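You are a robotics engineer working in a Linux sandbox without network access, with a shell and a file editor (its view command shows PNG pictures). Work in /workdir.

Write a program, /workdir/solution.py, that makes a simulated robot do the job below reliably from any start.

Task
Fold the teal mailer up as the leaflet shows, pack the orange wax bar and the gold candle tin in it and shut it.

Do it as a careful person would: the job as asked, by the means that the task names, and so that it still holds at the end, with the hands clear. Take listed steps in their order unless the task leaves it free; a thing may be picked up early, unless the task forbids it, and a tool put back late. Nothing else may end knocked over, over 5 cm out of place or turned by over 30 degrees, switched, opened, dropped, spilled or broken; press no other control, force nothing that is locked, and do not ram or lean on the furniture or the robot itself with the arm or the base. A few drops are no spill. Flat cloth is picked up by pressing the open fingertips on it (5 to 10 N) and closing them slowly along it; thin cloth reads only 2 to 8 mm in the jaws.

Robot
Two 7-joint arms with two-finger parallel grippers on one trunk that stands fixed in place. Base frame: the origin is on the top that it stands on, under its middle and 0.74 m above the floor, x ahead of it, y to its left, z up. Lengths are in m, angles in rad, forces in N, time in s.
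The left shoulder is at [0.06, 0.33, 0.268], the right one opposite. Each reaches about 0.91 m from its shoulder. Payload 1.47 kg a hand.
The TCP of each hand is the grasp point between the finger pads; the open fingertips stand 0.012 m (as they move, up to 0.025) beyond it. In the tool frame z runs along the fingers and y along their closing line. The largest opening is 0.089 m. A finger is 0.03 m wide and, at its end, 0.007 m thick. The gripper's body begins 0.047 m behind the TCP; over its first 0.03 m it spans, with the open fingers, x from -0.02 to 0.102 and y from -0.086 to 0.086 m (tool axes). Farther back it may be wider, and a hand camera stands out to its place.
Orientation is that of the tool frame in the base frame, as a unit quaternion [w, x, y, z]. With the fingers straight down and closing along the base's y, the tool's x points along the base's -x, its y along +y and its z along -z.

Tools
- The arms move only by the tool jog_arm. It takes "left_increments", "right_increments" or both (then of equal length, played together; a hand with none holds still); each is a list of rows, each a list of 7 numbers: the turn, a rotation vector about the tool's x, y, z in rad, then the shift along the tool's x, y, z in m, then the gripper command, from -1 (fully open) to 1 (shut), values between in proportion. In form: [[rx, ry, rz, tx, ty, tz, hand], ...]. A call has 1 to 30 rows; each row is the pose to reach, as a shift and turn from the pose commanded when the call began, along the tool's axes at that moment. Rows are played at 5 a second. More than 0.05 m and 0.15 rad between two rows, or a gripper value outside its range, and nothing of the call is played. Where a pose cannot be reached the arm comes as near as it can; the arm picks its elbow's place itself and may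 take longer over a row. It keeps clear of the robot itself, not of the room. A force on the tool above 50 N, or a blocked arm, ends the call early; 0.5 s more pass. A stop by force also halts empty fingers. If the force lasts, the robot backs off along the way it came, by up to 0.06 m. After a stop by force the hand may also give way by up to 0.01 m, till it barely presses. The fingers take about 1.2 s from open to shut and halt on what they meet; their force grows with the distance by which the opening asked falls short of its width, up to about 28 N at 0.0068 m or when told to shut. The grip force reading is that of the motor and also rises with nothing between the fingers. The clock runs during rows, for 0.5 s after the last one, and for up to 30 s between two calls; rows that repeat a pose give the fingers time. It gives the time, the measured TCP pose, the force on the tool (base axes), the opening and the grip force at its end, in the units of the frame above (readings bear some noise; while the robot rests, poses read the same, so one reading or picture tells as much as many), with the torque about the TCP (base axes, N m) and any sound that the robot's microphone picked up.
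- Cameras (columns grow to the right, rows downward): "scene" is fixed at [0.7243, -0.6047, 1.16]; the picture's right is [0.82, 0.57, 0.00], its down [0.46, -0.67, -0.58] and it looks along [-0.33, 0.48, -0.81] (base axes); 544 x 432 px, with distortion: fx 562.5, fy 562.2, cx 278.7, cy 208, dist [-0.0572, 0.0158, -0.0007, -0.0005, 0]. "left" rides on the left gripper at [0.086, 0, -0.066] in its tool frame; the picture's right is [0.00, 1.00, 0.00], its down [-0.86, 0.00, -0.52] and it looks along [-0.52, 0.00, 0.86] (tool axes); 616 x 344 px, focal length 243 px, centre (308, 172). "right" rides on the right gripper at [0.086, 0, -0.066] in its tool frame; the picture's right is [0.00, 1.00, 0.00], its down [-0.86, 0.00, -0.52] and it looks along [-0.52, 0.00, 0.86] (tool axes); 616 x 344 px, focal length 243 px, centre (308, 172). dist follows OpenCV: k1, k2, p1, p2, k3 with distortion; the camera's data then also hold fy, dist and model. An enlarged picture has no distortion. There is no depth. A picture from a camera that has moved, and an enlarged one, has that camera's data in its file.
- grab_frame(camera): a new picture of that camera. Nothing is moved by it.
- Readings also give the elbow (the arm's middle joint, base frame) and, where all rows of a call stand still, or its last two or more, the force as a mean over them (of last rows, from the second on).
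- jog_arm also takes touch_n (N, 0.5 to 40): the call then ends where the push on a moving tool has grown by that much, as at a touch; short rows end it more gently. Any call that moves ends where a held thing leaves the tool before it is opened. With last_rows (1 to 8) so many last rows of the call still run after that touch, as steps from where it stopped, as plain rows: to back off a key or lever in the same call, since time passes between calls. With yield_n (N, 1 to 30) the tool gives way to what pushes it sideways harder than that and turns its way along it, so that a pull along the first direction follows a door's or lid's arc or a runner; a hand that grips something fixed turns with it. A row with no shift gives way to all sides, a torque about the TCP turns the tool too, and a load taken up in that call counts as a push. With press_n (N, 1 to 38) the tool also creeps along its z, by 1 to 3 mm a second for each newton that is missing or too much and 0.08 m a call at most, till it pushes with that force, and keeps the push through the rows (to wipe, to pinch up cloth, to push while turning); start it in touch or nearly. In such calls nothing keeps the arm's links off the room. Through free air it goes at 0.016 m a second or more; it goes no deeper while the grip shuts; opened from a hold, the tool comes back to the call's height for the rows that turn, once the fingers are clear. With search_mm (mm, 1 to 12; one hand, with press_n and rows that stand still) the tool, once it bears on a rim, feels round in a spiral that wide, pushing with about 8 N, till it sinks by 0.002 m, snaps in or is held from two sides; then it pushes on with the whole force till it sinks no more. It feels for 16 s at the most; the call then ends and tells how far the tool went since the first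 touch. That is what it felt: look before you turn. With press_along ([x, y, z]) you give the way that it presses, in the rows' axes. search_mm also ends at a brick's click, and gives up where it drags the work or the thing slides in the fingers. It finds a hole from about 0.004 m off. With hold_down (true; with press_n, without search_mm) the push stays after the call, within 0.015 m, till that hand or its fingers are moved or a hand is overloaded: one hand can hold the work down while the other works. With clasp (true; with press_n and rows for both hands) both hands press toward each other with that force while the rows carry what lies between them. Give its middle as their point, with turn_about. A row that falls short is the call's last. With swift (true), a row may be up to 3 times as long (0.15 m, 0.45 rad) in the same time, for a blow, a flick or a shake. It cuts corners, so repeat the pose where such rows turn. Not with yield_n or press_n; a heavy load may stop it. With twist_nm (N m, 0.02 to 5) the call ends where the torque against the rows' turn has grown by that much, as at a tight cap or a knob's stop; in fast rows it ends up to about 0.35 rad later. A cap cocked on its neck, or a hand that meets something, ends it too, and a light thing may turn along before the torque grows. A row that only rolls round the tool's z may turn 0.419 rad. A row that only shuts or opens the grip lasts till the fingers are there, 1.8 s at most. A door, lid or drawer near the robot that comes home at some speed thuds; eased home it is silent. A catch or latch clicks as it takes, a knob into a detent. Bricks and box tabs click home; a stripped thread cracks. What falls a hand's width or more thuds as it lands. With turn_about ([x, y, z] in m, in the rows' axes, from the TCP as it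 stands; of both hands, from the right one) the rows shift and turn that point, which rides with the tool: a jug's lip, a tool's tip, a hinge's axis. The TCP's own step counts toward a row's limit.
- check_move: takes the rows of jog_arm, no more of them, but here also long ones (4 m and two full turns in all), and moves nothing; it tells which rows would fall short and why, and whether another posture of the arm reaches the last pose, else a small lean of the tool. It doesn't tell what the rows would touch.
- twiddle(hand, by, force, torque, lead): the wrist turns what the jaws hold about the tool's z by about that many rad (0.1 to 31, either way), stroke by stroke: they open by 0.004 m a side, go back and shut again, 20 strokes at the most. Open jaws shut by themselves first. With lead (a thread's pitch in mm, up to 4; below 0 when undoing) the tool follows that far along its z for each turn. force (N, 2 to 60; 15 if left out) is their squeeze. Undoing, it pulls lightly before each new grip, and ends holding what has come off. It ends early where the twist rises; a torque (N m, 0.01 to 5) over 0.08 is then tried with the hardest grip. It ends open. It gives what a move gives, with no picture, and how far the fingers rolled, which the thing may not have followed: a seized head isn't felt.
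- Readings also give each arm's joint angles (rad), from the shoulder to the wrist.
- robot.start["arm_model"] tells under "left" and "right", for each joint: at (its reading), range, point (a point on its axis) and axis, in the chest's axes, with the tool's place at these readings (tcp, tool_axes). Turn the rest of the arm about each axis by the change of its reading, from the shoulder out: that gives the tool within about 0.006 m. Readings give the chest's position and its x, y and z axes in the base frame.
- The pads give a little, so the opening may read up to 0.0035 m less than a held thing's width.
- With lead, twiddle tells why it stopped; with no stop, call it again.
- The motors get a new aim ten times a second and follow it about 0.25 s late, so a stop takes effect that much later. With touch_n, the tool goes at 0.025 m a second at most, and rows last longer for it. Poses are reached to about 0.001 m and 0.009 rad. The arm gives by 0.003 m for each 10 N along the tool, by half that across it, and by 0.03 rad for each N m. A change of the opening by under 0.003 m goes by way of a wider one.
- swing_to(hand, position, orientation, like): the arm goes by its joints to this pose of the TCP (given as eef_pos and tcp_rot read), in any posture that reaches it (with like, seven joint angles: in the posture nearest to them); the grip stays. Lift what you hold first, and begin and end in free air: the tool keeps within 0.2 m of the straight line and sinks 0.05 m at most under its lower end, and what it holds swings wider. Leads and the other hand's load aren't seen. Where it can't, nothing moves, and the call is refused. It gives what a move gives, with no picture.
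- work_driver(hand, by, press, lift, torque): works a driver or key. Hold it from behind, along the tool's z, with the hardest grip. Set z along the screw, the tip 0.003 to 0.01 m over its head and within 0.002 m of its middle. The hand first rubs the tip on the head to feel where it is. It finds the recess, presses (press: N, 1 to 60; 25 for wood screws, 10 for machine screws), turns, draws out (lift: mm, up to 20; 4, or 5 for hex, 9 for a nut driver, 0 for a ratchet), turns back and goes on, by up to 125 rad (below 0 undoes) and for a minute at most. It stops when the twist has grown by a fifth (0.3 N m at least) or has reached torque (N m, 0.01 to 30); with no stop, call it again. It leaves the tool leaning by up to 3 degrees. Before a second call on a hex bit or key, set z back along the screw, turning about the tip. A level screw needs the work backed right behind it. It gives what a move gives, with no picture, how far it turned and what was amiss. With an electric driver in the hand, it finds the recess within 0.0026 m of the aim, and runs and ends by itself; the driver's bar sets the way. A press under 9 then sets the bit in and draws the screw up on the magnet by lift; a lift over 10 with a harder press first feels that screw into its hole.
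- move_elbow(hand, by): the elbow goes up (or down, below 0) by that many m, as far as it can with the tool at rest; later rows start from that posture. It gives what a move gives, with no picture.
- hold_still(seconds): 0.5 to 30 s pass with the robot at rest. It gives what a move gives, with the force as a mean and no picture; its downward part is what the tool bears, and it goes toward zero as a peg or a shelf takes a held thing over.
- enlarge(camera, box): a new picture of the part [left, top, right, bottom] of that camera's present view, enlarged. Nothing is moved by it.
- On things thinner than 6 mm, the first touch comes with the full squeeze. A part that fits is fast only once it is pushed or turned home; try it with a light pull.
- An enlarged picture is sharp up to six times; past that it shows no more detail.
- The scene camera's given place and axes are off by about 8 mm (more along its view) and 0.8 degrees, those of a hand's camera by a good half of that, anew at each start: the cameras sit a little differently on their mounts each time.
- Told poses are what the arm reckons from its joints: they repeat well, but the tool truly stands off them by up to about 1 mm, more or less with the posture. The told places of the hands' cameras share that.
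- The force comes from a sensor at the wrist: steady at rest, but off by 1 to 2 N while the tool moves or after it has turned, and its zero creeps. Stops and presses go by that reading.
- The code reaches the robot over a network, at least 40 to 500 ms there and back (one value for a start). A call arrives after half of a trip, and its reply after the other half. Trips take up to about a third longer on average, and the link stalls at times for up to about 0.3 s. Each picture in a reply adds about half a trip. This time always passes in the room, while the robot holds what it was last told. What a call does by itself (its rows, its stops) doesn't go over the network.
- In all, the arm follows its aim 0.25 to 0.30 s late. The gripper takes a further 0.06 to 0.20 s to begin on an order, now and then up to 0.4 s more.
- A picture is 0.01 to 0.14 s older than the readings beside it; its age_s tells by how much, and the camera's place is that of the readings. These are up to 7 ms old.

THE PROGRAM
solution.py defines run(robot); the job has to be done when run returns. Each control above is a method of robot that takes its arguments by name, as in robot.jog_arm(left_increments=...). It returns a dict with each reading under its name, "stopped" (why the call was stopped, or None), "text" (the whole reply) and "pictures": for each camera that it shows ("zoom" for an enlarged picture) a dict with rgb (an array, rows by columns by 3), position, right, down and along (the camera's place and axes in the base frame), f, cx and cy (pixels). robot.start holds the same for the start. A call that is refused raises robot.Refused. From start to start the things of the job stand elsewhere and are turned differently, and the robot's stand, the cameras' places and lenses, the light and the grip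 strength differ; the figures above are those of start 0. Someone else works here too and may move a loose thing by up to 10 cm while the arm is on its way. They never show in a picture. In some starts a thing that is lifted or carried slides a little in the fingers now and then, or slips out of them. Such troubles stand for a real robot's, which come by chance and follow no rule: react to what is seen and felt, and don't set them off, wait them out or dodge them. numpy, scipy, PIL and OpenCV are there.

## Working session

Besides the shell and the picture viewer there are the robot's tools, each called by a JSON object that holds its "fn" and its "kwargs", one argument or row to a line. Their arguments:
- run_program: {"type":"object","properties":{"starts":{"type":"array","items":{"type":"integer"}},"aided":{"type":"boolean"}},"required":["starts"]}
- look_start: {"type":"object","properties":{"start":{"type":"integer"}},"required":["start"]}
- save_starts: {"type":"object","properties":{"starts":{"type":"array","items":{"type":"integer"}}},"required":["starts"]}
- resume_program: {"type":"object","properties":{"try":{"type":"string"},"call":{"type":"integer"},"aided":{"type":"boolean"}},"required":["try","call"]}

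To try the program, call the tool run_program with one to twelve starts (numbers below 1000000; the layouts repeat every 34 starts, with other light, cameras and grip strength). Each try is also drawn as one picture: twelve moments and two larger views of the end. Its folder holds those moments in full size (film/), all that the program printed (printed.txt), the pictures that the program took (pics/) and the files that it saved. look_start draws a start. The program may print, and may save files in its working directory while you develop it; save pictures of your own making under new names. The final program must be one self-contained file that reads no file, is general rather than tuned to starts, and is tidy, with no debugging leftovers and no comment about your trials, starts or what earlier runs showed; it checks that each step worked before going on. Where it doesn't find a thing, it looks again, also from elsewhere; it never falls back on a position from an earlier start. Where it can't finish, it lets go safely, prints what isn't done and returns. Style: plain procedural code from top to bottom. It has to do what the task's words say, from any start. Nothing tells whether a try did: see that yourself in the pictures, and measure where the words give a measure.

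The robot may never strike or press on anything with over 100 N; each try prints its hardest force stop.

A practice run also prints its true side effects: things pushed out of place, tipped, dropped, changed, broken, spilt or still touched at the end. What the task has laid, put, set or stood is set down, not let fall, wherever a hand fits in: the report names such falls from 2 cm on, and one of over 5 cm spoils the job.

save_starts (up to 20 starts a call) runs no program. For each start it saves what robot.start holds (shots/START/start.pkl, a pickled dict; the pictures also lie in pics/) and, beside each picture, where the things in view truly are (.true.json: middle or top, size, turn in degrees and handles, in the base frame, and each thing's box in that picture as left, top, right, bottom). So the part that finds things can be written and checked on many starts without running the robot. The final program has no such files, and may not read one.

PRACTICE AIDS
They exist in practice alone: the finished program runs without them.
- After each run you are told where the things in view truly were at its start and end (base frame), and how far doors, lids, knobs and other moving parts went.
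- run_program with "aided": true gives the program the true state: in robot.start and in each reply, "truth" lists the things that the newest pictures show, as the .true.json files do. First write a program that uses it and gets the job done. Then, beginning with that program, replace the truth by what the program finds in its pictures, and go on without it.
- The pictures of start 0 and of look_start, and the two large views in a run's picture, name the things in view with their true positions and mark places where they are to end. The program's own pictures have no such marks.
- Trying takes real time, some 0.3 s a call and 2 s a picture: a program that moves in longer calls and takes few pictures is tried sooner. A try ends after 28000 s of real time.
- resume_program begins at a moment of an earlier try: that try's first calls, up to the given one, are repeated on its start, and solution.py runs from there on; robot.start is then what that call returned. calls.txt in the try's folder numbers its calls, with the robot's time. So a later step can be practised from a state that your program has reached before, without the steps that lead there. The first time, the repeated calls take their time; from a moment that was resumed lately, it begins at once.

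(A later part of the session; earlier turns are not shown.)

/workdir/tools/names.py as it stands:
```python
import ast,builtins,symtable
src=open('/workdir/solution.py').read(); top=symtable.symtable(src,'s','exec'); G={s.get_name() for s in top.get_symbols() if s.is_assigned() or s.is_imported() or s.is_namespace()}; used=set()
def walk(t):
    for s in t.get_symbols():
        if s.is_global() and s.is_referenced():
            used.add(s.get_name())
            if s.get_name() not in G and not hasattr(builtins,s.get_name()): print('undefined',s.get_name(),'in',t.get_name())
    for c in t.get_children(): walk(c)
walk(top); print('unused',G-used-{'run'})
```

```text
truly, at the end (base frame, m): teal mailer right wall top middle [0.302, 0.062, 0.064], turned to 92.6 degrees (shut 90.0, open 0.0); teal mailer left wall top middle [0.296, -0.129, 0.064], turned to 92.5 degrees (shut 90.0, open 0.0); teal mailer right outer wall middle [0.302, 0.065, 0.033], turned to 89.6 degrees (shut 90.0, open 0.0); teal mailer right lid wing middle [0.301, 0.054, 0.039], turned to 89.0 degrees (shut 90.0, open 0.0); teal mailer left outer wall middle [0.296, -0.132, 0.033], turned to 89.6 degrees (shut 90.0, open 0.0); teal mailer right inner wall middle [0.301, 0.058, 0.033], turned to 86.8 degrees (shut 90.0, open 0.0); teal mailer left lid wing middle [0.296, -0.12, 0.039], turned to 90.0 degrees (shut 90.0, open 0.0); teal mailer left inner wall middle [0.297, -0.125, 0.033], turned to 86.8 degrees (shut 90.0, open 0.0); teal mailer lid middle [0.299, -0.033, 0.062], turned to 91.2 degrees (shut 90.0, open 0.0); teal mailer front wall middle [0.356, -0.035, 0.033], turned to 89.1 degrees (shut 90.0, open 0.0); teal mailer back wall middle [0.243, -0.032, 0.033], turned to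 91.2 degrees (shut 90.0, open 0.0); thumb nut middle [0.243, -0.465, 0.008], turned -90.0 degrees; vent pipe middle [0.158, -0.472, 0.039], turned -90.0 degrees; pipe rack middle [0.158, -0.5, 0.01], turned 90.0 degrees; vent pipe middle [0.158, -0.528, 0.039], turned -90.0 degrees
truly, parts that move: teal mailer right front ear turns from 90 (shut) to 0 (open) degrees: -0 at the start, -11.3 to 150 on the way, 89.5 at the end; teal mailer front wall turns from 90 (shut) to 0 (open) degrees: 0 at the start, 0 to 140.4 on the way, 89.1 at the end; teal mailer right inner wall turns from 90 (shut) to 0 (open) degrees: 0 at the start, 0 to 109.4 on the way, 86.8 at the end; teal mailer right wall top turns from 90 (shut) to 0 (open) degrees: 0 at the start, 0 to 98.7 on the way, 92.6 at the end; teal mailer right outer wall turns from 90 (shut) to 0 (open) degrees: -0 at the start, -0.1 to 90.4 on the way, 89.6 at the end; teal mailer left front ear turns from 90 (shut) to 0 (open) degrees: -0 at the start, -11.3 to 150.6 on the way, 89.5 at the end; teal mailer left outer wall turns from 90 (shut) to 0 (open) degrees: 0 at the start, 0 to 90.4 on the way, 89.6 at the end; teal mailer left wall top turns from 90 (shut) to 0 (open) degrees: 0 at the start, 0 to 99.1 on the way, 92.5 at the end

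start 127: the program ran to its end; ended at 559 s after 330 calls; force stops 0; side effects: none; picture: runs/069_start127/film.png
truly, at the start (base frame, m): teal mailer middle [0.262, -0.112, 0.002], turned 101.0 degrees; orange wax bar middle [0.284, 0.213, 0.009], turned 96.0 degrees; teal mailer inside top [0.258, -0.112, 0.003], turned 101.0 degrees; gold candle tin middle [0.365, 0.219, 0.01], turned 85.0 degrees; teal mailer front wall middle [0.348, -0.094, 0.002], turned to 0.0 degrees (shut 90.0, open 0.0); teal mailer left front ear middle [0.371, -0.212, 0.002], turned to -0.0 degrees (shut 90.0, open 0.0); teal mailer right front ear middle [0.324, 0.023, 0.002], turned to -0.0 degrees (shut 90.0, open 0.0); teal mailer left outer wall middle [0.288, -0.239, 0.002], turned to 0.0 degrees (shut 90.0, open 0.0); teal mailer left wall top middle [0.295, -0.273, 0.002], turned to 0.0 degrees (shut 90.0, open 0.0); teal mailer right inner wall middle [0.223, 0.084, 0.002], turned to 0.0 degrees (shut 90.0, open 0.0); teal mailer right wall top middle [0.23, 0.05, 0.002], turned to 0.0 degrees (shut 90.0, open 0.0); teal mailer left inner wall middle [0.302, -0.307, 0.002], turned to 0.0 degrees (shut 90.0, open 0.0); teal mailer back wall middle [0.176, -0.129, 0.002], turned to -0.0 degrees (shut 90.0, open 0.0); teal mailer left back ear middle [0.201, -0.246, 0.002], turned to 0.0 degrees (shut 90.0, open 0.0); teal mailer right outer wall middle [0.237, 0.016, 0.002], turned to -0.0 degrees (shut 90.0, open 0.0); teal mailer right back ear middle [0.154, -0.011, 0.002], turned to 0.0 degrees (shut 90.0, open 0.0)
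truly, at the end (base frame, m): teal mailer right wall top middle [0.351, 0.057, 0.064], turned to 92.6 degrees (shut 90.0, open 0.0); teal mailer left wall top middle [0.346, -0.134, 0.064], turned to 92.5 degrees (shut 90.0, open 0.0); teal mailer right outer wall middle [0.351, 0.06, 0.033], turned to 89.6 degrees (shut 90.0, open 0.0); teal mailer left outer wall middle [0.346, -0.137, 0.033], turned to 89.6 degrees (shut 90.0, open 0.0); teal mailer right lid wing middle [0.35, 0.049, 0.039], turned to 89.0 degrees (shut 90.0, open 0.0); teal mailer left lid wing middle [0.346, -0.125, 0.039], turned to 90.4 degrees (shut 90.0, open 0.0); teal mailer right inner wall middle [0.351, 0.053, 0.033], turned to 86.8 degrees (shut 90.0, open 0.0); teal mailer left inner wall middle [0.346, -0.13, 0.033], turned to 86.9 degrees (shut 90.0, open 0.0); teal mailer lid middle [0.348, -0.039, 0.062], turned to 91.2 degrees (shut 90.0, open 0.0); teal mailer front wall middle [0.406, -0.04, 0.033], turned to 89.1 degrees (shut 90.0, open 0.0); teal mailer back wall middle [0.293, -0.037, 0.033], turned to 91.2 degrees (shut 90.0, open 0.0); thumb nut middle [0.293, -0.515, 0.008], turned -90.0 degrees; vent pipe middle [0.208, -0.522, 0.039], turned -90.0 degrees; pipe rack middle [0.208, -0.55, 0.01], turned 90.0 degrees
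truly, parts that move: teal mailer front wall turns from 90 (shut) to 0 (open) degrees: 0 at the start, 0 to 145 on the way, 89.1 at the end; teal mailer left front ear turns from 90 (shut) to 0 (open) degrees: -0 at the start, -23.2 to 148.5 on the way, 89.5 at the end; teal mailer right front ear turns from 90 (shut) to 0 (open) degrees: -0 at the start, -23.2 to 151.2 on the way, 89.5 at the end; teal mailer left outer wall turns from 90 (shut) to 0 (open) degrees: 0 at the start, 0 to 90.4 on the way, 89.6 at the end; teal mailer left wall top turns from 90 (shut) to 0 (open) degrees: 0 at the start, 0 to 99.2 on the way, 92.5 at the end; teal mailer right inner wall turns from 90 (shut) to 0 (open) degrees: 0 at the start, 0 to 109.4 on the way, 86.8 at the end; teal mailer right wall top turns from 90 (shut) to 0 (open) degrees: 0 at the start, 0 to 98.1 on the way, 92.6 at the end; teal mailer left inner wall turns from 90 (shut) to 0 (open) degrees: 0 at the start, 0 to 108.8 on the way, 86.9 at the end

start 130: the program ran to its end; ended at 575 s after 340 calls; force stops 0; side effects: none; picture: runs/069_start130/film.png
truly, at the start (base frame, m): teal mailer middle [0.162, 0.003, 0.002], turned 55.0 degrees; orange wax bar middle [0.171, 0.291, 0.009], turned -64.0 degrees; teal mailer inside top [0.159, 0.006, 0.003], turned 55.0 degrees; gold candle tin middle [0.312, 0.305, 0.01], turned 88.0 degrees; teal mailer right front ear middle [0.301, 0.053, 0.002], turned to -0.0 degrees (shut 90.0, open 0.0); teal mailer right wall top middle [0.256, 0.139, 0.002], turned to 0.0 degrees (shut 90.0, open 0.0); teal mailer right inner wall middle [0.275, 0.167, 0.002], turned to 0.0 degrees (shut 90.0, open 0.0); teal mailer right outer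 wall middle [0.236, 0.11, 0.002], turned to -0.0 degrees (shut 90.0, open 0.0); teal mailer front wall middle [0.234, -0.046, 0.002], turned to 0.0 degrees (shut 90.0, open 0.0); teal mailer right back ear middle [0.159, 0.151, 0.002], turned to 0.0 degrees (shut 90.0, open 0.0); teal mailer right lid wing middle [0.081, 0.194, 0.002], turned to 0.0 degrees (shut 90.0, open 0.0); teal mailer back wall middle [0.089, 0.054, 0.002], turned to -0.0 degrees (shut 90.0, open 0.0); teal mailer left front ear middle [0.165, -0.144, 0.002], turned to -0.0 degrees (shut 90.0, open 0.0)
truly, at the end (base frame, m): teal mailer right wall top middle [0.302, 0.058, 0.064], turned to 92.5 degrees (shut 90.0, open 0.0); teal mailer left wall top middle [0.3, -0.132, 0.064], turned to 92.6 degrees (shut 90.0, open 0.0); teal mailer right outer wall middle [0.302, 0.062, 0.033], turned to 89.6 degrees (shut 90.0, open 0.0); teal mailer left outer wall middle [0.3, -0.135, 0.033], turned to 89.6 degrees (shut 90.0, open 0.0); teal mailer right lid wing middle [0.301, 0.05, 0.039], turned to 90.7 degrees (shut 90.0, open 0.0); teal mailer left lid wing middle [0.299, -0.124, 0.039], turned to 89.6 degrees (shut 90.0, open 0.0); teal mailer right inner wall middle [0.302, 0.055, 0.033], turned to 86.9 degrees (shut 90.0, open 0.0); teal mailer left inner wall middle [0.3, -0.128, 0.033], turned to 86.7 degrees (shut 90.0, open 0.0); teal mailer lid middle [0.301, -0.037, 0.062], turned to 91.2 degrees (shut 90.0, open 0.0); teal mailer front wall middle [0.358, -0.037, 0.033], turned to 89.1 degrees (shut 90.0, open 0.0); teal mailer back wall middle [0.245, -0.036, 0.033], turned to 91.2 degrees (shut 90.0, open 0.0); thumb nut middle [0.243, -0.515, 0.008], turned -90.0 degrees; pipe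 rack middle [0.158, -0.55, 0.01], turned 90.0 degrees
truly, parts that move: teal mailer right front ear turns from 90 (shut) to 0 (open) degrees: -0 at the start, -18.1 to 150.4 on the way, 89.5 at the end; teal mailer right wall top turns from 90 (shut) to 0 (open) degrees: 0 at the start, 0 to 98.6 on the way, 92.5 at the end; teal mailer right inner wall turns from 90 (shut) to 0 (open) degrees: 0 at the start, 0 to 109.8 on the way, 86.9 at the end; teal mailer right outer wall turns from 90 (shut) to 0 (open) degrees: -0 at the start, -0.1 to 90.5 on the way, 89.6 at the end; teal mailer front wall turns from 90 (shut) to 0 (open) degrees: 0 at the start, 0 to 143.1 on the way, 89.1 at the end; teal mailer right back ear turns from 90 (shut) to 0 (open) degrees: 0 at the start, -29.1 to 157.1 on the way, 89.5 at the end; teal mailer right lid wing turns from 90 (shut) to 0 (open) degrees: 0 at the start, -0.8 to 154.6 on the way, 90.7 at the end; teal mailer back wall turns from 90 (shut) to 0 (open) degrees: -0 at the start, -1.2 to 148.5 on the way, 91.2 at the end

start 131: the program ran to its end; ended at 642 s after 319 calls; force stops 0; side effects: none; picture: runs/069_start131/film.png
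truly, at the start (base frame, m): teal mailer middle [0.226, -0.002, 0.002], turned 58.0 degrees; orange wax bar middle [0.216, 0.284, 0.009], turned 167.0 degrees; teal mailer inside top [0.222, 0.0, 0.003], turned 58.0 degrees; gold candle tin middle [0.279, 0.361, 0.01], turned -87.0 degrees; teal mailer right front ear middle [0.363, 0.053, 0.002], turned to -0.0 degrees (shut 90.0, open 0.0); teal mailer right wall top middle [0.314, 0.137, 0.002], turned to 0.0 degrees (shut 90.0, open 0.0); teal mailer right inner wall middle [0.332, 0.166, 0.002], turned to 0.0 degrees (shut 90.0, open 0.0); teal mailer right outer wall middle [0.295, 0.107, 0.002], turned to -0.0 degrees (shut 90.0, open 0.0); teal mailer front wall middle [0.3, -0.049, 0.002], turned to 0.0 degrees (shut 90.0, open 0.0); teal mailer right back ear middle [0.217, 0.145, 0.002], turned to 0.0 degrees (shut 90.0, open 0.0); teal mailer back wall middle [0.151, 0.045, 0.002], turned to -0.0 degrees (shut 90.0, open 0.0); teal mailer right lid wing middle [0.137, 0.184, 0.002], turned to 0.0 degrees (shut 90.0, open 0.0); teal mailer left front ear middle [0.235, -0.15, 0.002], turned to -0.0 degrees (shut 90.0, open 0.0); teal mailer left outer wall middle [0.156, -0.112, 0.002], turned to 0.0 degrees (shut 90.0, open 0.0)
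truly, at the end (base frame, m): teal mailer right wall top middle [0.294, 0.061, 0.064], turned to 92.6 degrees (shut 90.0, open 0.0); teal mailer left wall top middle [0.293, -0.129, 0.064], turned to 92.6 degrees (shut 90.0, open 0.0); teal mailer right outer wall middle [0.294, 0.064, 0.033], turned to 89.6 degrees (shut 90.0, open 0.0); teal mailer right lid wing middle [0.293, 0.053, 0.039], turned to 89.7 degrees (shut 90.0, open 0.0); teal mailer left outer wall middle [0.293, -0.133, 0.033], turned to 89.6 degrees (shut 90.0, open 0.0); teal mailer left lid wing middle [0.292, -0.121, 0.039], turned to 89.9 degrees (shut 90.0, open 0.0); teal mailer right inner wall middle [0.294, 0.057, 0.033], turned to 86.7 degrees (shut 90.0, open 0.0); teal mailer left inner wall middle [0.293, -0.126, 0.033], turned to 86.8 degrees (shut 90.0, open 0.0); teal mailer lid middle [0.293, -0.034, 0.062], turned to 91.2 degrees (shut 90.0, open 0.0); teal mailer front wall middle [0.35, -0.034, 0.033], turned to 89.1 degrees (shut 90.0, open 0.0); teal mailer back wall middle [0.238, -0.034, 0.033], turned to 91.2 degrees (shut 90.0, open 0.0); thumb nut middle [0.243, -0.465, 0.008], turned -90.0 degrees; vent pipe middle [0.158, -0.472, 0.039], turned -90.0 degrees; pipe rack middle [0.158, -0.5, 0.01], turned 90.0 degrees; vent pipe middle [0.158, -0.528, 0.039], turned -90.0 degrees
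truly, parts that move: teal mailer right front ear turns from 90 (shut) to 0 (open) degrees: -0 at the start, -20.4 to 147.5 on the way, 89.5 at the end; teal mailer right wall top turns from 90 (shut) to 0 (open) degrees: 0 at the start, 0 to 98.7 on the way, 92.6 at the end; teal mailer right inner wall turns from 90 (shut) to 0 (open) degrees: 0 at the start, 0 to 109.3 on the way, 86.7 at the end; teal mailer right outer wall turns from 90 (shut) to 0 (open) degrees: -0 at the start, -0 to 90.4 on the way, 89.6 at the end; teal mailer front wall turns from 90 (shut) to 0 (open) degrees: 0 at the start, 0 to 143.9 on the way, 89.1 at the end; teal mailer right back ear turns from 90 (shut) to 0 (open) degrees: 0 at the start, -27.4 to 150.5 on the way, 89.5 at the end; teal mailer back wall turns from 90 (shut) to 0 (open) degrees: -0 at the start, -1.3 to 147.5 on the way, 91.2 at the end; teal mailer right lid wing turns from 90 (shut) to 0 (open) degrees: 0 at the start, -6.3 to 153.8 on the way, 89.7 at the end
```

```bash
cd /workdir && tools/f 069 | cut -c1-200 | grep -v "see wax\|see candle\|set_right" | head -50
```

```text
17:37:39
#### 069_start115 == END call 313 t-=93 t+=93 lid=91 w-=90 w+=89 tk=88  strokes 4 
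#### 069_start116 == END call 326 t-=93 t+=91 lid=91 w-=90 w+=89 tk=88  strokes 5 
#### 069_start117 == END call 305 t-=92 t+=92 lid=91 w-=89 w+=89 tk=88  strokes 2 
#### 069_start119 == END call 298 t-=92 t+=92 lid=91 w-=89 w+=92 tk=88  strokes 1 
#### 069_start121 == END call 319 t-=93 t+=92 lid=91 w-=90 w+=90 tk=88  strokes 6 
#### 069_start124 == END call 309 t-=93 t+=92 lid=91 w-=90 w+=90 tk=88  strokes 4 
#### 069_start125 == END call 325 t-=90 t+=88 lid=91 w-=89 w+=89 tk=88  strokes 4 
#### 069_start126 == END call 326 t-=92 t+=93 lid=91 w-=90 w+=89 tk=88  strokes 5 
261 481s feel_to L g43.7 | bar(280 -189 12 179 1) 
#### 069_start127 == END call 330 t-=92 t+=93 lid=91 w-=90 w+=89 tk=88  strokes 5 
#### 069_start130 == END call 340 t-=93 t+=92 lid=91 w-=90 w+=91 tk=88  strokes 8 
#### 069_start131 == END call 319 t-=93 t+=93 lid=91 w-=90 w+=90 tk=88  strokes 5 
#### 069_start18 == 0 call 0  strokes 0 FAILED
10   fit 0.96 (135.2 64.6 258.7) d(0 -5 1) err(1.2 -0.4 359.7) 
16   fit 0.96 (134.8 64.7 258.7) d(2 -5 1) err(0.8 -0.3 359.7) 
TROUBLE RuntimeError('no flat mailer is seen with its front wall toward a free table edge ahead')
31   fit 0.95 (134.9 64.6 258.7) d(2 -3 1) err(0.9 -0.4 359.7) 
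37   fit 0.97 (135.2 64.8 258.7) d(0 -3 1) err(1.2 -0.2 359.7) 
TROUBLE RuntimeError('no flat mailer is seen with its front wall toward a free table edge ahead')
52   fit 0.95 (135.3 64.7 258.7) d(0 -5 1) err(1.3 -0.3 359.7) 
58   fit 0.97 (135.1 64.8 258.6) d(0 -3 1) err(1.1 -0.2 359.6) 
TROUBLE RuntimeError('no flat mailer is seen with its front wall toward a free table edge ahead')
```

```bash
cd /workdir && cat tools/mk && tools/mk final && python tools/names.py; wc -l solution.py; diff solution.py final_067.py
```

```text
#!/bin/bash
# mk final | mk [last] [run stage]
cd /workdir
cat prog/[a-y]_*.py > solution.py
if [ "$1" != final ]; then
python - "$@" >> solution.py <<'P'
import sys,glob,pickle
a=sys.argv[1:]; R=None
if len(a)>1:
    R=open(glob.glob(f'runs/{a[1]}*/stage{a[2]}.pkl')[0],'rb').read(); print('resume at call',pickle.loads(R)[1],file=sys.stderr)
print('_LAST=',a[0] if a else 'len(STEPS)'); print('_RESUME=',R)
P
cat prog/z_dev.py >> solution.py
fi
python -m py_compile solution.py
unused set()
1322 solution.py
734c734
<         if share > 0.6 and abs(box[2] - 90) < 50:
---
>         if share > 0.6:
739c739
<     raise RuntimeError("no flat mailer is seen with its front wall toward a free table edge ahead")
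---
>     raise RuntimeError("the flat mailer and a table edge before it were not both found")
```

```bash
cd /workdir && sed -n 1,480p solution.py
```

```text
"""Fold the teal mailer, pack the wax bar and the candle tin in it, and shut it.

Lengths are in mm and angles in degrees. A pose is (TCP position, tool axes, finger gap).
The mailer's frame has its origin under the middle of its floor: u runs along the front
wall toward the robot's left, v toward the lid, z up. A side is +1 (+u) or -1 (-u).
Flat card cannot be lifted off the table, so panels are lifted where they overhang its edge.
"""
import itertools
import re

import cv2
import numpy as np
from scipy import ndimage
from scipy.spatial.transform import Rotation

HAND = {1: "left", -1: "right"}
SIDE = {"left": 1, "right": -1}
UP = np.array([0.0, 0.0, 1.0])
WORK_Y = -135
LID_Y = -35

state = {}


# ---------------------------------------------------------------- geometry

def sin(angle):
    return np.sin(np.radians(angle))


def cos(angle):
    return np.cos(np.radians(angle))


def tan(angle):
    return np.tan(np.radians(angle))


def atan2(y, x):
    return np.degrees(np.arctan2(y, x))


def length(vector):
    return float(np.linalg.norm(vector))


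def unit(vector):
    return np.array(vector, float) / length(vector)


def rotation(vector):
    return cv2.Rodrigues(np.array(vector, float))[0]


def rotation_vector(matrix):
    return Rotation.from_matrix(matrix).as_rotvec()


def turn(axis, angle):
    return rotation(unit(axis) * np.radians(angle))


def box_axes():
    return turn(UP, state["box"][2])


def to_base(point):
    return box_axes() @ np.array(point, float) + [state["box"][0], state["box"][1], 0]


def to_box(point):
    return box_axes().T @ (point - np.array([state["box"][0], state["box"][1], 0]))


def pointing_down(heading, lean=0):
    """Tool axes with the camera toward a heading of the base frame, leaning that way."""
    return turn(UP, heading) @ turn([0, 1, 0], lean) @ np.diag([1.0, -1.0, -1.0])


def stance(heading, lean_u=0, lean_v=0):
    """Tool axes with the camera toward a heading from +u and the wrist leaning along u and v."""
    axis = np.cross(UP, [tan(lean_u), tan(lean_v), 0])
    lean = turn(axis, atan2(length(axis), 1)) if length(axis) > 1e-9 else np.eye(3)
    return box_axes() @ lean @ pointing_down(heading)


def outward(side, lean_out=0, lean_v=0, forward=0):
    """A stance with the camera toward the given side, turned to the front by `forward`."""
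    return stance(-90 + side * (90 - forward), side * lean_out, lean_v)


def tip_reach(gap):
    """How far the fingertips stand beyond the TCP at this gap."""
    return np.sqrt(55 ** 2 - (gap / 2 - 9) ** 2) - 30


def tip(point, axes, gap=0, part=(0, 0, 0)):
    """The pose that puts a part of the fingertips (tool axes) at a point of the mailer's frame."""
    return to_base(point) - axes @ (np.array(part, float) + UP * tip_reach(gap)), axes, gap


def tip_against(point, normal, axes):
    """The pose in which the nearest corner of the shut fingertips touches a face at a point."""
    facing = np.clip(axes.T @ box_axes() @ np.array(normal, float) / 0.25, -1, 1)
    return tip(point, axes, 0, facing * [-15, -7, 0])


def shifted(pose, du=0, dv=0, dz=0):
    return pose[0] + box_axes() @ [du, dv, dz], pose[1], pose[2]


def drawn_back(pose, distance):
    return pose[0] - distance * pose[1][:, 2], pose[1], pose[2]


def with_gap(pose, gap):
    return pose[0], pose[1], gap


def pitched(pose, v, z, angle):
    """The pose turned forward about the line along u through (v, z)."""
    pivot, matrix = to_base((0, v, z)), turn(box_axes()[:, 0], angle)
    return pivot + matrix @ (pose[0] - pivot), matrix @ pose[1], pose[2]


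# ---------------------------------------------------------------- arm model

def arm_links(hand, joints):
    """Joint points, joint axes, TCP and tool axes for these joint readings."""
    model = state["model"][hand]
    matrix, shift, points, axes = np.eye(3), state["chest"], [], []
    for zero, point, axis, joint in zip(model["at"], model["point"], model["axis"], joints):
        point, axis = np.array(point) * 1000, np.array(axis)
        points.append(matrix @ point + shift)
        axes.append(matrix @ axis)
        step = rotation(axis * (joint - zero))
        shift, matrix = shift + matrix @ (point - step @ point), matrix @ step
    tcp = matrix @ model["tcp"] * 1000 + shift
    return np.array(points), np.array(axes), tcp, matrix @ np.array(model["tool_axes"]).T


def arm_balls(hand, joints):
    """Balls (middle, radius) that stand for the arm, and those for the gripper."""
    points, axes, tcp, tool = arm_links(hand, joints)
    bend = points[4] + axes[4] * ((points[3] - points[4]) @ axes[4])
    elbow = [(points[2], 60)] + [(point + axes[3] * k, 60) for point in (points[3], bend) for k in (-85, 85)]
    forearm = [(bend + (points[4] - bend) * k, 55) for k in (0.25, 0.5, 0.75, 1)]
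    gripper = [(tcp + tool @ ball[:3], ball[3]) for ball in (
        (0, 0, -90, 50), (0, 0, -160, 50), (0, 0, -205, 50), (0, 0, -250, 50), (93, 0, -78, 33),
        (0, 70, -50, 18), (0, -70, -50, 18), (0, 48, 0, 14), (0, -48, 0, 14), (-40, 0, -100, 25))]
    return elbow + forearm, gripper


def solve_joints(hand, joints, pose, steps, elbow_free=True):
    """Move the model's joints toward a pose; also gives the distance that is left."""
    for _ in range(steps):
        points, axes, tcp, tool = arm_links(hand, joints)
        error = np.r_[pose[0] - tcp, 300 * rotation_vector(pose[1] @ tool.T)]
        slope = np.vstack([np.cross(axes, tcp - points).T, 300 * axes.T])
        slope[:, 2] *= elbow_free
        change = slope.T @ np.linalg.solve(slope @ slope.T + 30 * np.eye(6), error)
        joints = joints + change * 0.6 / max(0.6, np.abs(change).max())
    return joints, length(error)


def plain_posture(hand, pose, twist=0.62):
    """Joints that reach a pose with the elbow up; a left elbow that leans back is turned off the room's wall."""
    wrist = pose[0] - 250 * pose[1][:, 2] - state["shoulder"][hand]
    guess = np.array([-SIDE[hand] * np.arctan2(wrist[1], wrist[0]), 0.2, 0, 2.2, 0, 0.8, 0])
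    joints = solve_joints(hand, guess, pose, 20, elbow_free=False)[0]
    twist *= np.clip(-joints[1] / 0.3, 0, 1) * (hand == "left")
    return solve_joints(hand, joints + [-twist, 0, twist, 0, 0, 0, 0], pose, 8, elbow_free=False)[0]


# ---------------------------------------------------------------- motion

def command(name, **arguments):
    reply = getattr(state["robot"], name)(**arguments)
    if "left_eef_pos" in reply:
        state["reading"] = reply
    state["clicks"] += reply["text"].count("click")
    return reply


def gap_of(hand):
    return state["reading"][hand + "_finger_gap"] * 1000


def force_on(hand):
    """The force on the tool, in the mailer's axes."""
    return box_axes().T @ state["reading"][hand + "_force"]


def measured(hand):
    w, x, y, z = state["reading"][hand + "_tcp_rot"]
    position = np.array(state["reading"][hand + "_eef_pos"]) * 1000
    return position, Rotation.from_quat([x, y, z, w]).as_matrix(), gap_of(hand)


def rows_between(start, end, speed, count=None):
    spin = rotation_vector(start[1].T @ end[1])
    count = count or int(5 * max(length(end[0] - start[0]) / speed, length(spin) / 0.65)) + 1
    return [(start[0] + (end[0] - start[0]) * k / count, start[1] @ rotation(spin * k / count), end[2])
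            for k in range(1, count + 1)]


def increments(paths):
    """The robot's rows for these paths of poses."""
    return {hand + "_increments": [np.r_[rotation_vector(state[hand][1].T @ axes),
                                         state[hand][1].T @ (position - state[hand][0]) / 1000,
                                         np.clip(1 - gap / 44.5, -1, 1)].tolist() for position, axes, gap in path]
            for hand, path in paths.items()}


def reachable(hand, *poses):
    return "would fall short" not in command("check_move", **increments({hand: poses}))["text"]


def play(paths, **options):
    """Play up to 30 rows of poses for one hand or both; gives the number of rows that were played."""
    reply = command("jog_arm", **increments(paths), **options)
    why = reply["stopped"] or " ".join(reply[key] for key in reply if "out of reach" in key)
    played = int((re.findall(r"row (\d+)", why) or [len(path) for path in paths.values()])[0])
    state.update({hand: path[played - 1] for hand, path in paths.items()})
    lag = max(length(state[hand][0] - measured(hand)[0]) for hand in paths)
    if why:
        state.update({hand: with_gap(measured(hand), state[hand][2])
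                      for hand in (SIDE if reply["stopped"] else paths)})
    if "its limit" in why or "blocked" in why or ("short by" in why and lag > 45):
        raise RuntimeError("a move ended early: " + why)
    return played


def move(routes, speed=200):
    """Lead the hands through their lists of poses at the same time."""
    for _ in range(10):
        paths = {hand: [row for start, end in zip([state[hand]] + list(poses), poses)
                        for row in rows_between(start, end, speed)] for hand, poses in routes.items()}
        count = max(len(path) for path in paths.values())
        paths = {hand: path + path[-1:] * (count - len(path)) for hand, path in paths.items()}
        played = play({hand: path[:30] for hand, path in paths.items()})
        if played == count:
            return
        routes = {hand: path[played:] for hand, path in paths.items()}
    raise RuntimeError("a move keeps falling short")


def go(hand, *poses, speed=200):
    move({hand: poses}, speed)


def feel_to(hand, pose, force):
    """Go slowly to a pose, but stop at a touch; gives the distance that was left."""
    play({hand: rows_between(state[hand], pose, 26)}, touch_n=force)
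    return length(state[hand][0] - pose[0])


def set_gap(hand, gap):
    go(hand, with_gap(state[hand], gap))


def swing(hand, pose, twist=0.62):
    """Reach a pose by the joints, which also straightens the arm's posture."""
    x, y, z, w = Rotation.from_matrix(pose[1]).as_quat().tolist()
    like = plain_posture(hand, pose, twist).tolist()
    try:
        arrived = not command("swing_to", hand=hand, position=(pose[0] / 1000).tolist(),
                              orientation=[w, x, y, z], like=like)["stopped"]
    except state["robot"].Refused:
        arrived = False
    state[hand] = with_gap(pose if arrived else measured(hand), state[hand][2])
    if not arrived or state[hand][2] != pose[2]:
        go(hand, pose)


def untwist(hand):
    if abs(state["reading"][hand + "_joint angles"][2] - plain_posture(hand, state[hand])[2]) > 0.12:
        swing(hand, state[hand])


def dwell(seconds):
    command("hold_still", seconds=seconds)


# ---------------------------------------------------------------- the mailer's shape

def blank_panels():
    """name: (parent, a point of its crease, the way it extends, its outline), all lying flat."""
    def both_halves(half):
        return half + [(-u, v) for u, v in reversed(half)]

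    panels = {
        "floor": (None, None, None, both_halves([(98.3, -56.5), (98.3, 56.5)])),
        "front": ("floor", (0, -56.5), (0, -1), both_halves([(95, -56.5), (95, -119), (10, -119), (5, -109)])),
        "back": ("floor", (0, 56.5), (0, 1), both_halves([(95, 56.5), (95, 119.1)])),
        "lid": ("back", (0, 119.1), (0, 1), both_halves([(87.2, 119.1), (87.2, 229.5)])),
        "flap": ("lid", (0, 229.5), (0, 1), both_halves([(81, 229.5), (80, 268), (75, 279), (64, 284)]))}
    ear = [(95, 59.5), (141, 59.5), (146.5, 64), (146.5, 101), (121, 115), (95, 116.5)]
    wing = [(87.2, 121.5), (100, 125), (112, 133), (124, 145), (139.5, 168), (139.5, 201), (87.2, 221)]
    for side in (1, -1):
        for name, parent, outline in (
                ("front ear", "front", [(u, -v) for u, v in ear]),
                ("back ear", "back", ear),
                ("wing", "lid", wing),
                ("outer", "floor", [(98.3, -57.5), (161.3, -57.5), (161.3, 57.5), (98.3, 57.5)]),
                ("top", ("outer", side), [(161.3, -53.5), (168.1, -53.5), (168.1, 53.5), (161.3, 53.5)]),
                ("inner", ("top", side), [(168.1, -53.5), (229, -50), (229, 50), (168.1, 53.5)])):
            panels[name, side] = (parent, (side * outline[0][0], 0), (side, 0),
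                                  [(side * u, v) for u, v in outline])
    return panels


PANELS = blank_panels()


def folded_panels(fold):
    """Each panel's corners and normal in the mailer's frame, for these crease angles."""
    placed, shape = {}, []
    for name, (parent, crease, way, outline) in PANELS.items():
        matrix, shift = placed.get(parent, (np.eye(3), 1.5 * UP))
        if fold.get(name):
            step, pivot = turn([way[1], -way[0], 0], fold[name]), np.r_[crease, 0]
            matrix, shift = matrix @ step, shift + matrix @ (pivot - step @ pivot)
        placed[name] = matrix, shift
        shape.append((np.array(outline) @ matrix[:, :2].T + shift, matrix[:, 2]))
    return shape


# ---------------------------------------------------------------- cameras

def take_view(hand):
    """A picture from a hand's camera, sorted into teal parts, warm-coloured ones and those the robot hides."""
    view = dict(command("grab_frame", camera=hand)["pictures"][hand], hand=hand)
    rgb = cv2.GaussianBlur(view["rgb"].astype(np.float32), (0, 0), 0.6)
    palest = rgb[rgb.min(2) >= np.percentile(rgb.min(2), 85)]
    white = state["white"].setdefault(hand, np.median(palest, 0))
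    red, green, blue = np.moveaxis(rgb * white.mean() / white, 2, 0)
    view["teal"] = (green - red) / (green + red + 20) - 0.1
    view["warmth"] = (red - blue) / palest.mean()
    black = (red < 0.4 * palest.mean()) & (red < 1.7 * blue + 10)
    view["hidden"] = (black | arm_mask(view, HAND[-SIDE[hand]])) & (view["teal"] < 0)
    votes = np.where(view["teal"] > 0, 1, np.where(view["hidden"], 0, -1)).astype(np.float32)
    view["votes"] = cv2.resize(votes, None, fx=0.25, fy=0.25, interpolation=cv2.INTER_AREA)
    return view


def arm_mask(view, hand):
    """The pixels that an arm may cover."""
    camera, mask = camera_of(view), np.zeros(view["teal"].shape, np.uint8)
    for middle, radius in itertools.chain(*arm_balls(hand, state["reading"][hand + "_joint angles"])):
        depth = (middle - camera[0]) @ camera[1][:, 2]
        if depth > 1.5 * radius:
            cv2.circle(mask, to_pixels(view, camera, middle[None])[0].astype(int).tolist(),
                       int(1.1 * view["f"] * radius / depth), 1, -1)
    return mask > 0


def camera_of(view, mounts=None):
    """The camera's place and axes, corrected for how it sits on its mount."""
    mount = (mounts or state["mounts"])[view["hand"]]
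    axes = np.column_stack([view["right"], view["down"], view["along"]])
    return np.array(view["position"]) * 1000 + axes @ mount[:3], axes @ rotation(np.radians(mount[3:]))


def to_pixels(view, camera, points):
    seen = (points - camera[0]) @ camera[1]
    return view["f"] * seen[:, :2] / np.maximum(seen[:, 2:], 5) + [view["cx"], view["cy"]]


def to_plane(view, pixels, height):
    """Where the rays through these pixels meet a level plane."""
    place, axes = camera_of(view)
    rays = np.c_[(pixels - [view["cx"], view["cy"]]) / view["f"], np.ones(len(pixels))] @ axes.T
    return place + rays * (height - place[2]) / np.minimum(rays[:, 2:], -1e-3)


def sample(image, pixels, outside=np.nan):
    return ndimage.map_coordinates(image.astype(np.float32), [pixels[..., 1], pixels[..., 0]],
                                   order=1, cval=outside)


def climb(score, start, steps, rounds):
    """Maximise a score by trying steps along each number, halving them round by round."""
    best = np.array(start, float)
    top = score(best)
    for size in 0.5 ** np.arange(rounds):
        for _ in range(12):
            trials = [best + sign * size * step for step in np.diag(steps) if step.any() for sign in (1, -1)]
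            scores = [score(trial) for trial in trials]
            if max(scores) <= top:
                break
            best, top = trials[int(np.argmax(scores))], max(scores)
    return best, top


# ---------------------------------------------------------------- seeing the mailer

def seen_faces(view, box, shape, mounts=None):
    """The camera and the card faces turned toward it, in the frame of a mailer lying at `box`."""
    place, axes = camera_of(view, mounts)
    back = turn(UP, -box[2])
    place = back @ (place - [box[0], box[1], 0])
    return (place, back @ axes), [corners + 1.5 * normal * np.sign((place - corners[0]) @ normal)
                                  for corners, normal in shape]


def silhouette(view, box, shape, shrink):
    camera, faces = seen_faces(view, box, shape)
    mask = np.zeros(np.array(view["teal"].shape) // shrink, np.uint8)
    for face in faces:
        pixels = (to_pixels(view, camera, face) + 0.5) / shrink - 0.5
        cv2.fillPoly(mask, [np.round(pixels * 16).astype(np.int32)], 1, shift=4)
    return mask


def overlap(views, box, shape):
    return sum(view["votes"][silhouette(view, box, shape, 4) > 0].sum() for view in views)


def outline_pixels(view, box, shape, mounts, slide=0.0):
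    """Pixels of points 5 mm apart along all panel edges."""
    camera, faces = seen_faces(view, box, shape, mounts)
    starts = np.vstack(faces)
    edges = np.vstack([np.roll(face, -1, 0) for face in faces]) - starts
    counts = (np.linalg.norm(edges, axis=1) / 5 + 0.13).astype(int)
    along = np.concatenate([(np.arange(count) + 0.5 + slide) / count for count in counts])
    return to_pixels(view, camera, starts.repeat(counts, 0) + edges.repeat(counts, 0) * along[:, None])


def match_outline(view, box, shape, mounts, span):
    """Which outline points can be seen, their normals, and how far out the teal's rim lies (nan: none)."""
    pixels = outline_pixels(view, box, shape, mounts)
    normals = (outline_pixels(view, box, shape, mounts, 0.1) - pixels) @ [[0, 1], [-1, 0]]
    normals /= np.linalg.norm(normals, axis=1, keepdims=True) + 1e-9
    mask = silhouette(view, box, shape, 1)
    facing = sample(mask, pixels - 2.5 * normals) - sample(mask, pixels + 2.5 * normals)
    chosen = np.flatnonzero(np.abs(np.nan_to_num(facing)) > 0.9)
    normals = normals[chosen] * np.sign(facing[chosen, None])
    steps = np.arange(-span - 2.0, span + 3)
    probes = pixels[chosen, None] + normals[:, None] * steps[:, None]
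    teal, hidden = sample(view["teal"], probes), sample(view["hidden"], probes, 1) > 0.5
    inner, outer = teal[:, 1:-3], teal[:, 2:-2]
    rim = (inner > 0) & (outer <= 0) & (teal[:, :-4] > 0) & (teal[:, 4:] <= 0) & ~hidden[:, 4:]
    offsets = np.where(rim, steps[1:-3] + inner / np.maximum(inner - outer, 1e-6), np.inf)
    offsets = np.take_along_axis(offsets, np.abs(offsets).argmin(1)[:, None], 1)[:, 0]
    clear = ~(hidden[:, span] | hidden[:, span + 4]) | (np.abs(offsets) < 2)
    return chosen[clear], normals[clear], np.where(np.isfinite(offsets), offsets, np.nan)[clear]


def fit_outline(views, box, calibrate):
    """Fit the mailer's place, its bent creases and perhaps the camera mounts to the teal's rim.

    Gives the share of the visible outline that matches, then box, fold and mounts.
    """
    bent = list(state["fold"])
    spread = np.r_[15, 15, 6, [4] * len(bent), [3, 3, 3, 0.3, 0.3, 0.3] * 2 * calibrate]

    def unpack(numbers):
        change = numbers * spread
        fold = {name: state["fold"][name] + change[3 + k] for k, name in enumerate(bent)}
        mounts = dict(zip(SIDE, change[-12:].reshape(2, 6))) if calibrate else state["mounts"]
        return box + change[:3], fold, mounts

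    def along_normals(numbers):
        place, fold, mounts = unpack(numbers)
        shape = folded_panels(fold)
        return np.concatenate([(outline_pixels(view, place, shape, mounts)[chosen] * normals).sum(1)
                               for view, (chosen, normals, _) in zip(views, matches)])

    numbers, nudges = np.zeros(len(spread)), np.eye(len(spread))
    for span in (16, 12, 8, 5, 4, 4):
        place, fold, mounts = unpack(numbers)
        matches = [match_outline(view, place, folded_panels(fold), mounts, span) for view in views]
        offsets = np.nan_to_num(np.concatenate([match[2] for match in matches]), nan=1e3)
        weights = 0.3 / (1 + (offsets / (0.45 * span)) ** 2) ** 2
        here = along_normals(numbers)
        slope = np.array([along_normals(numbers + 0.01 * nudge) - here for nudge in nudges]) / 0.01
        numbers = numbers + np.linalg.solve((slope * weights) @ slope.T + nudges,
                                            (slope * weights) @ offsets - numbers)
    return ((np.abs(offsets) < 3).sum() / max(len(offsets), 80),) + unpack(numbers)
```

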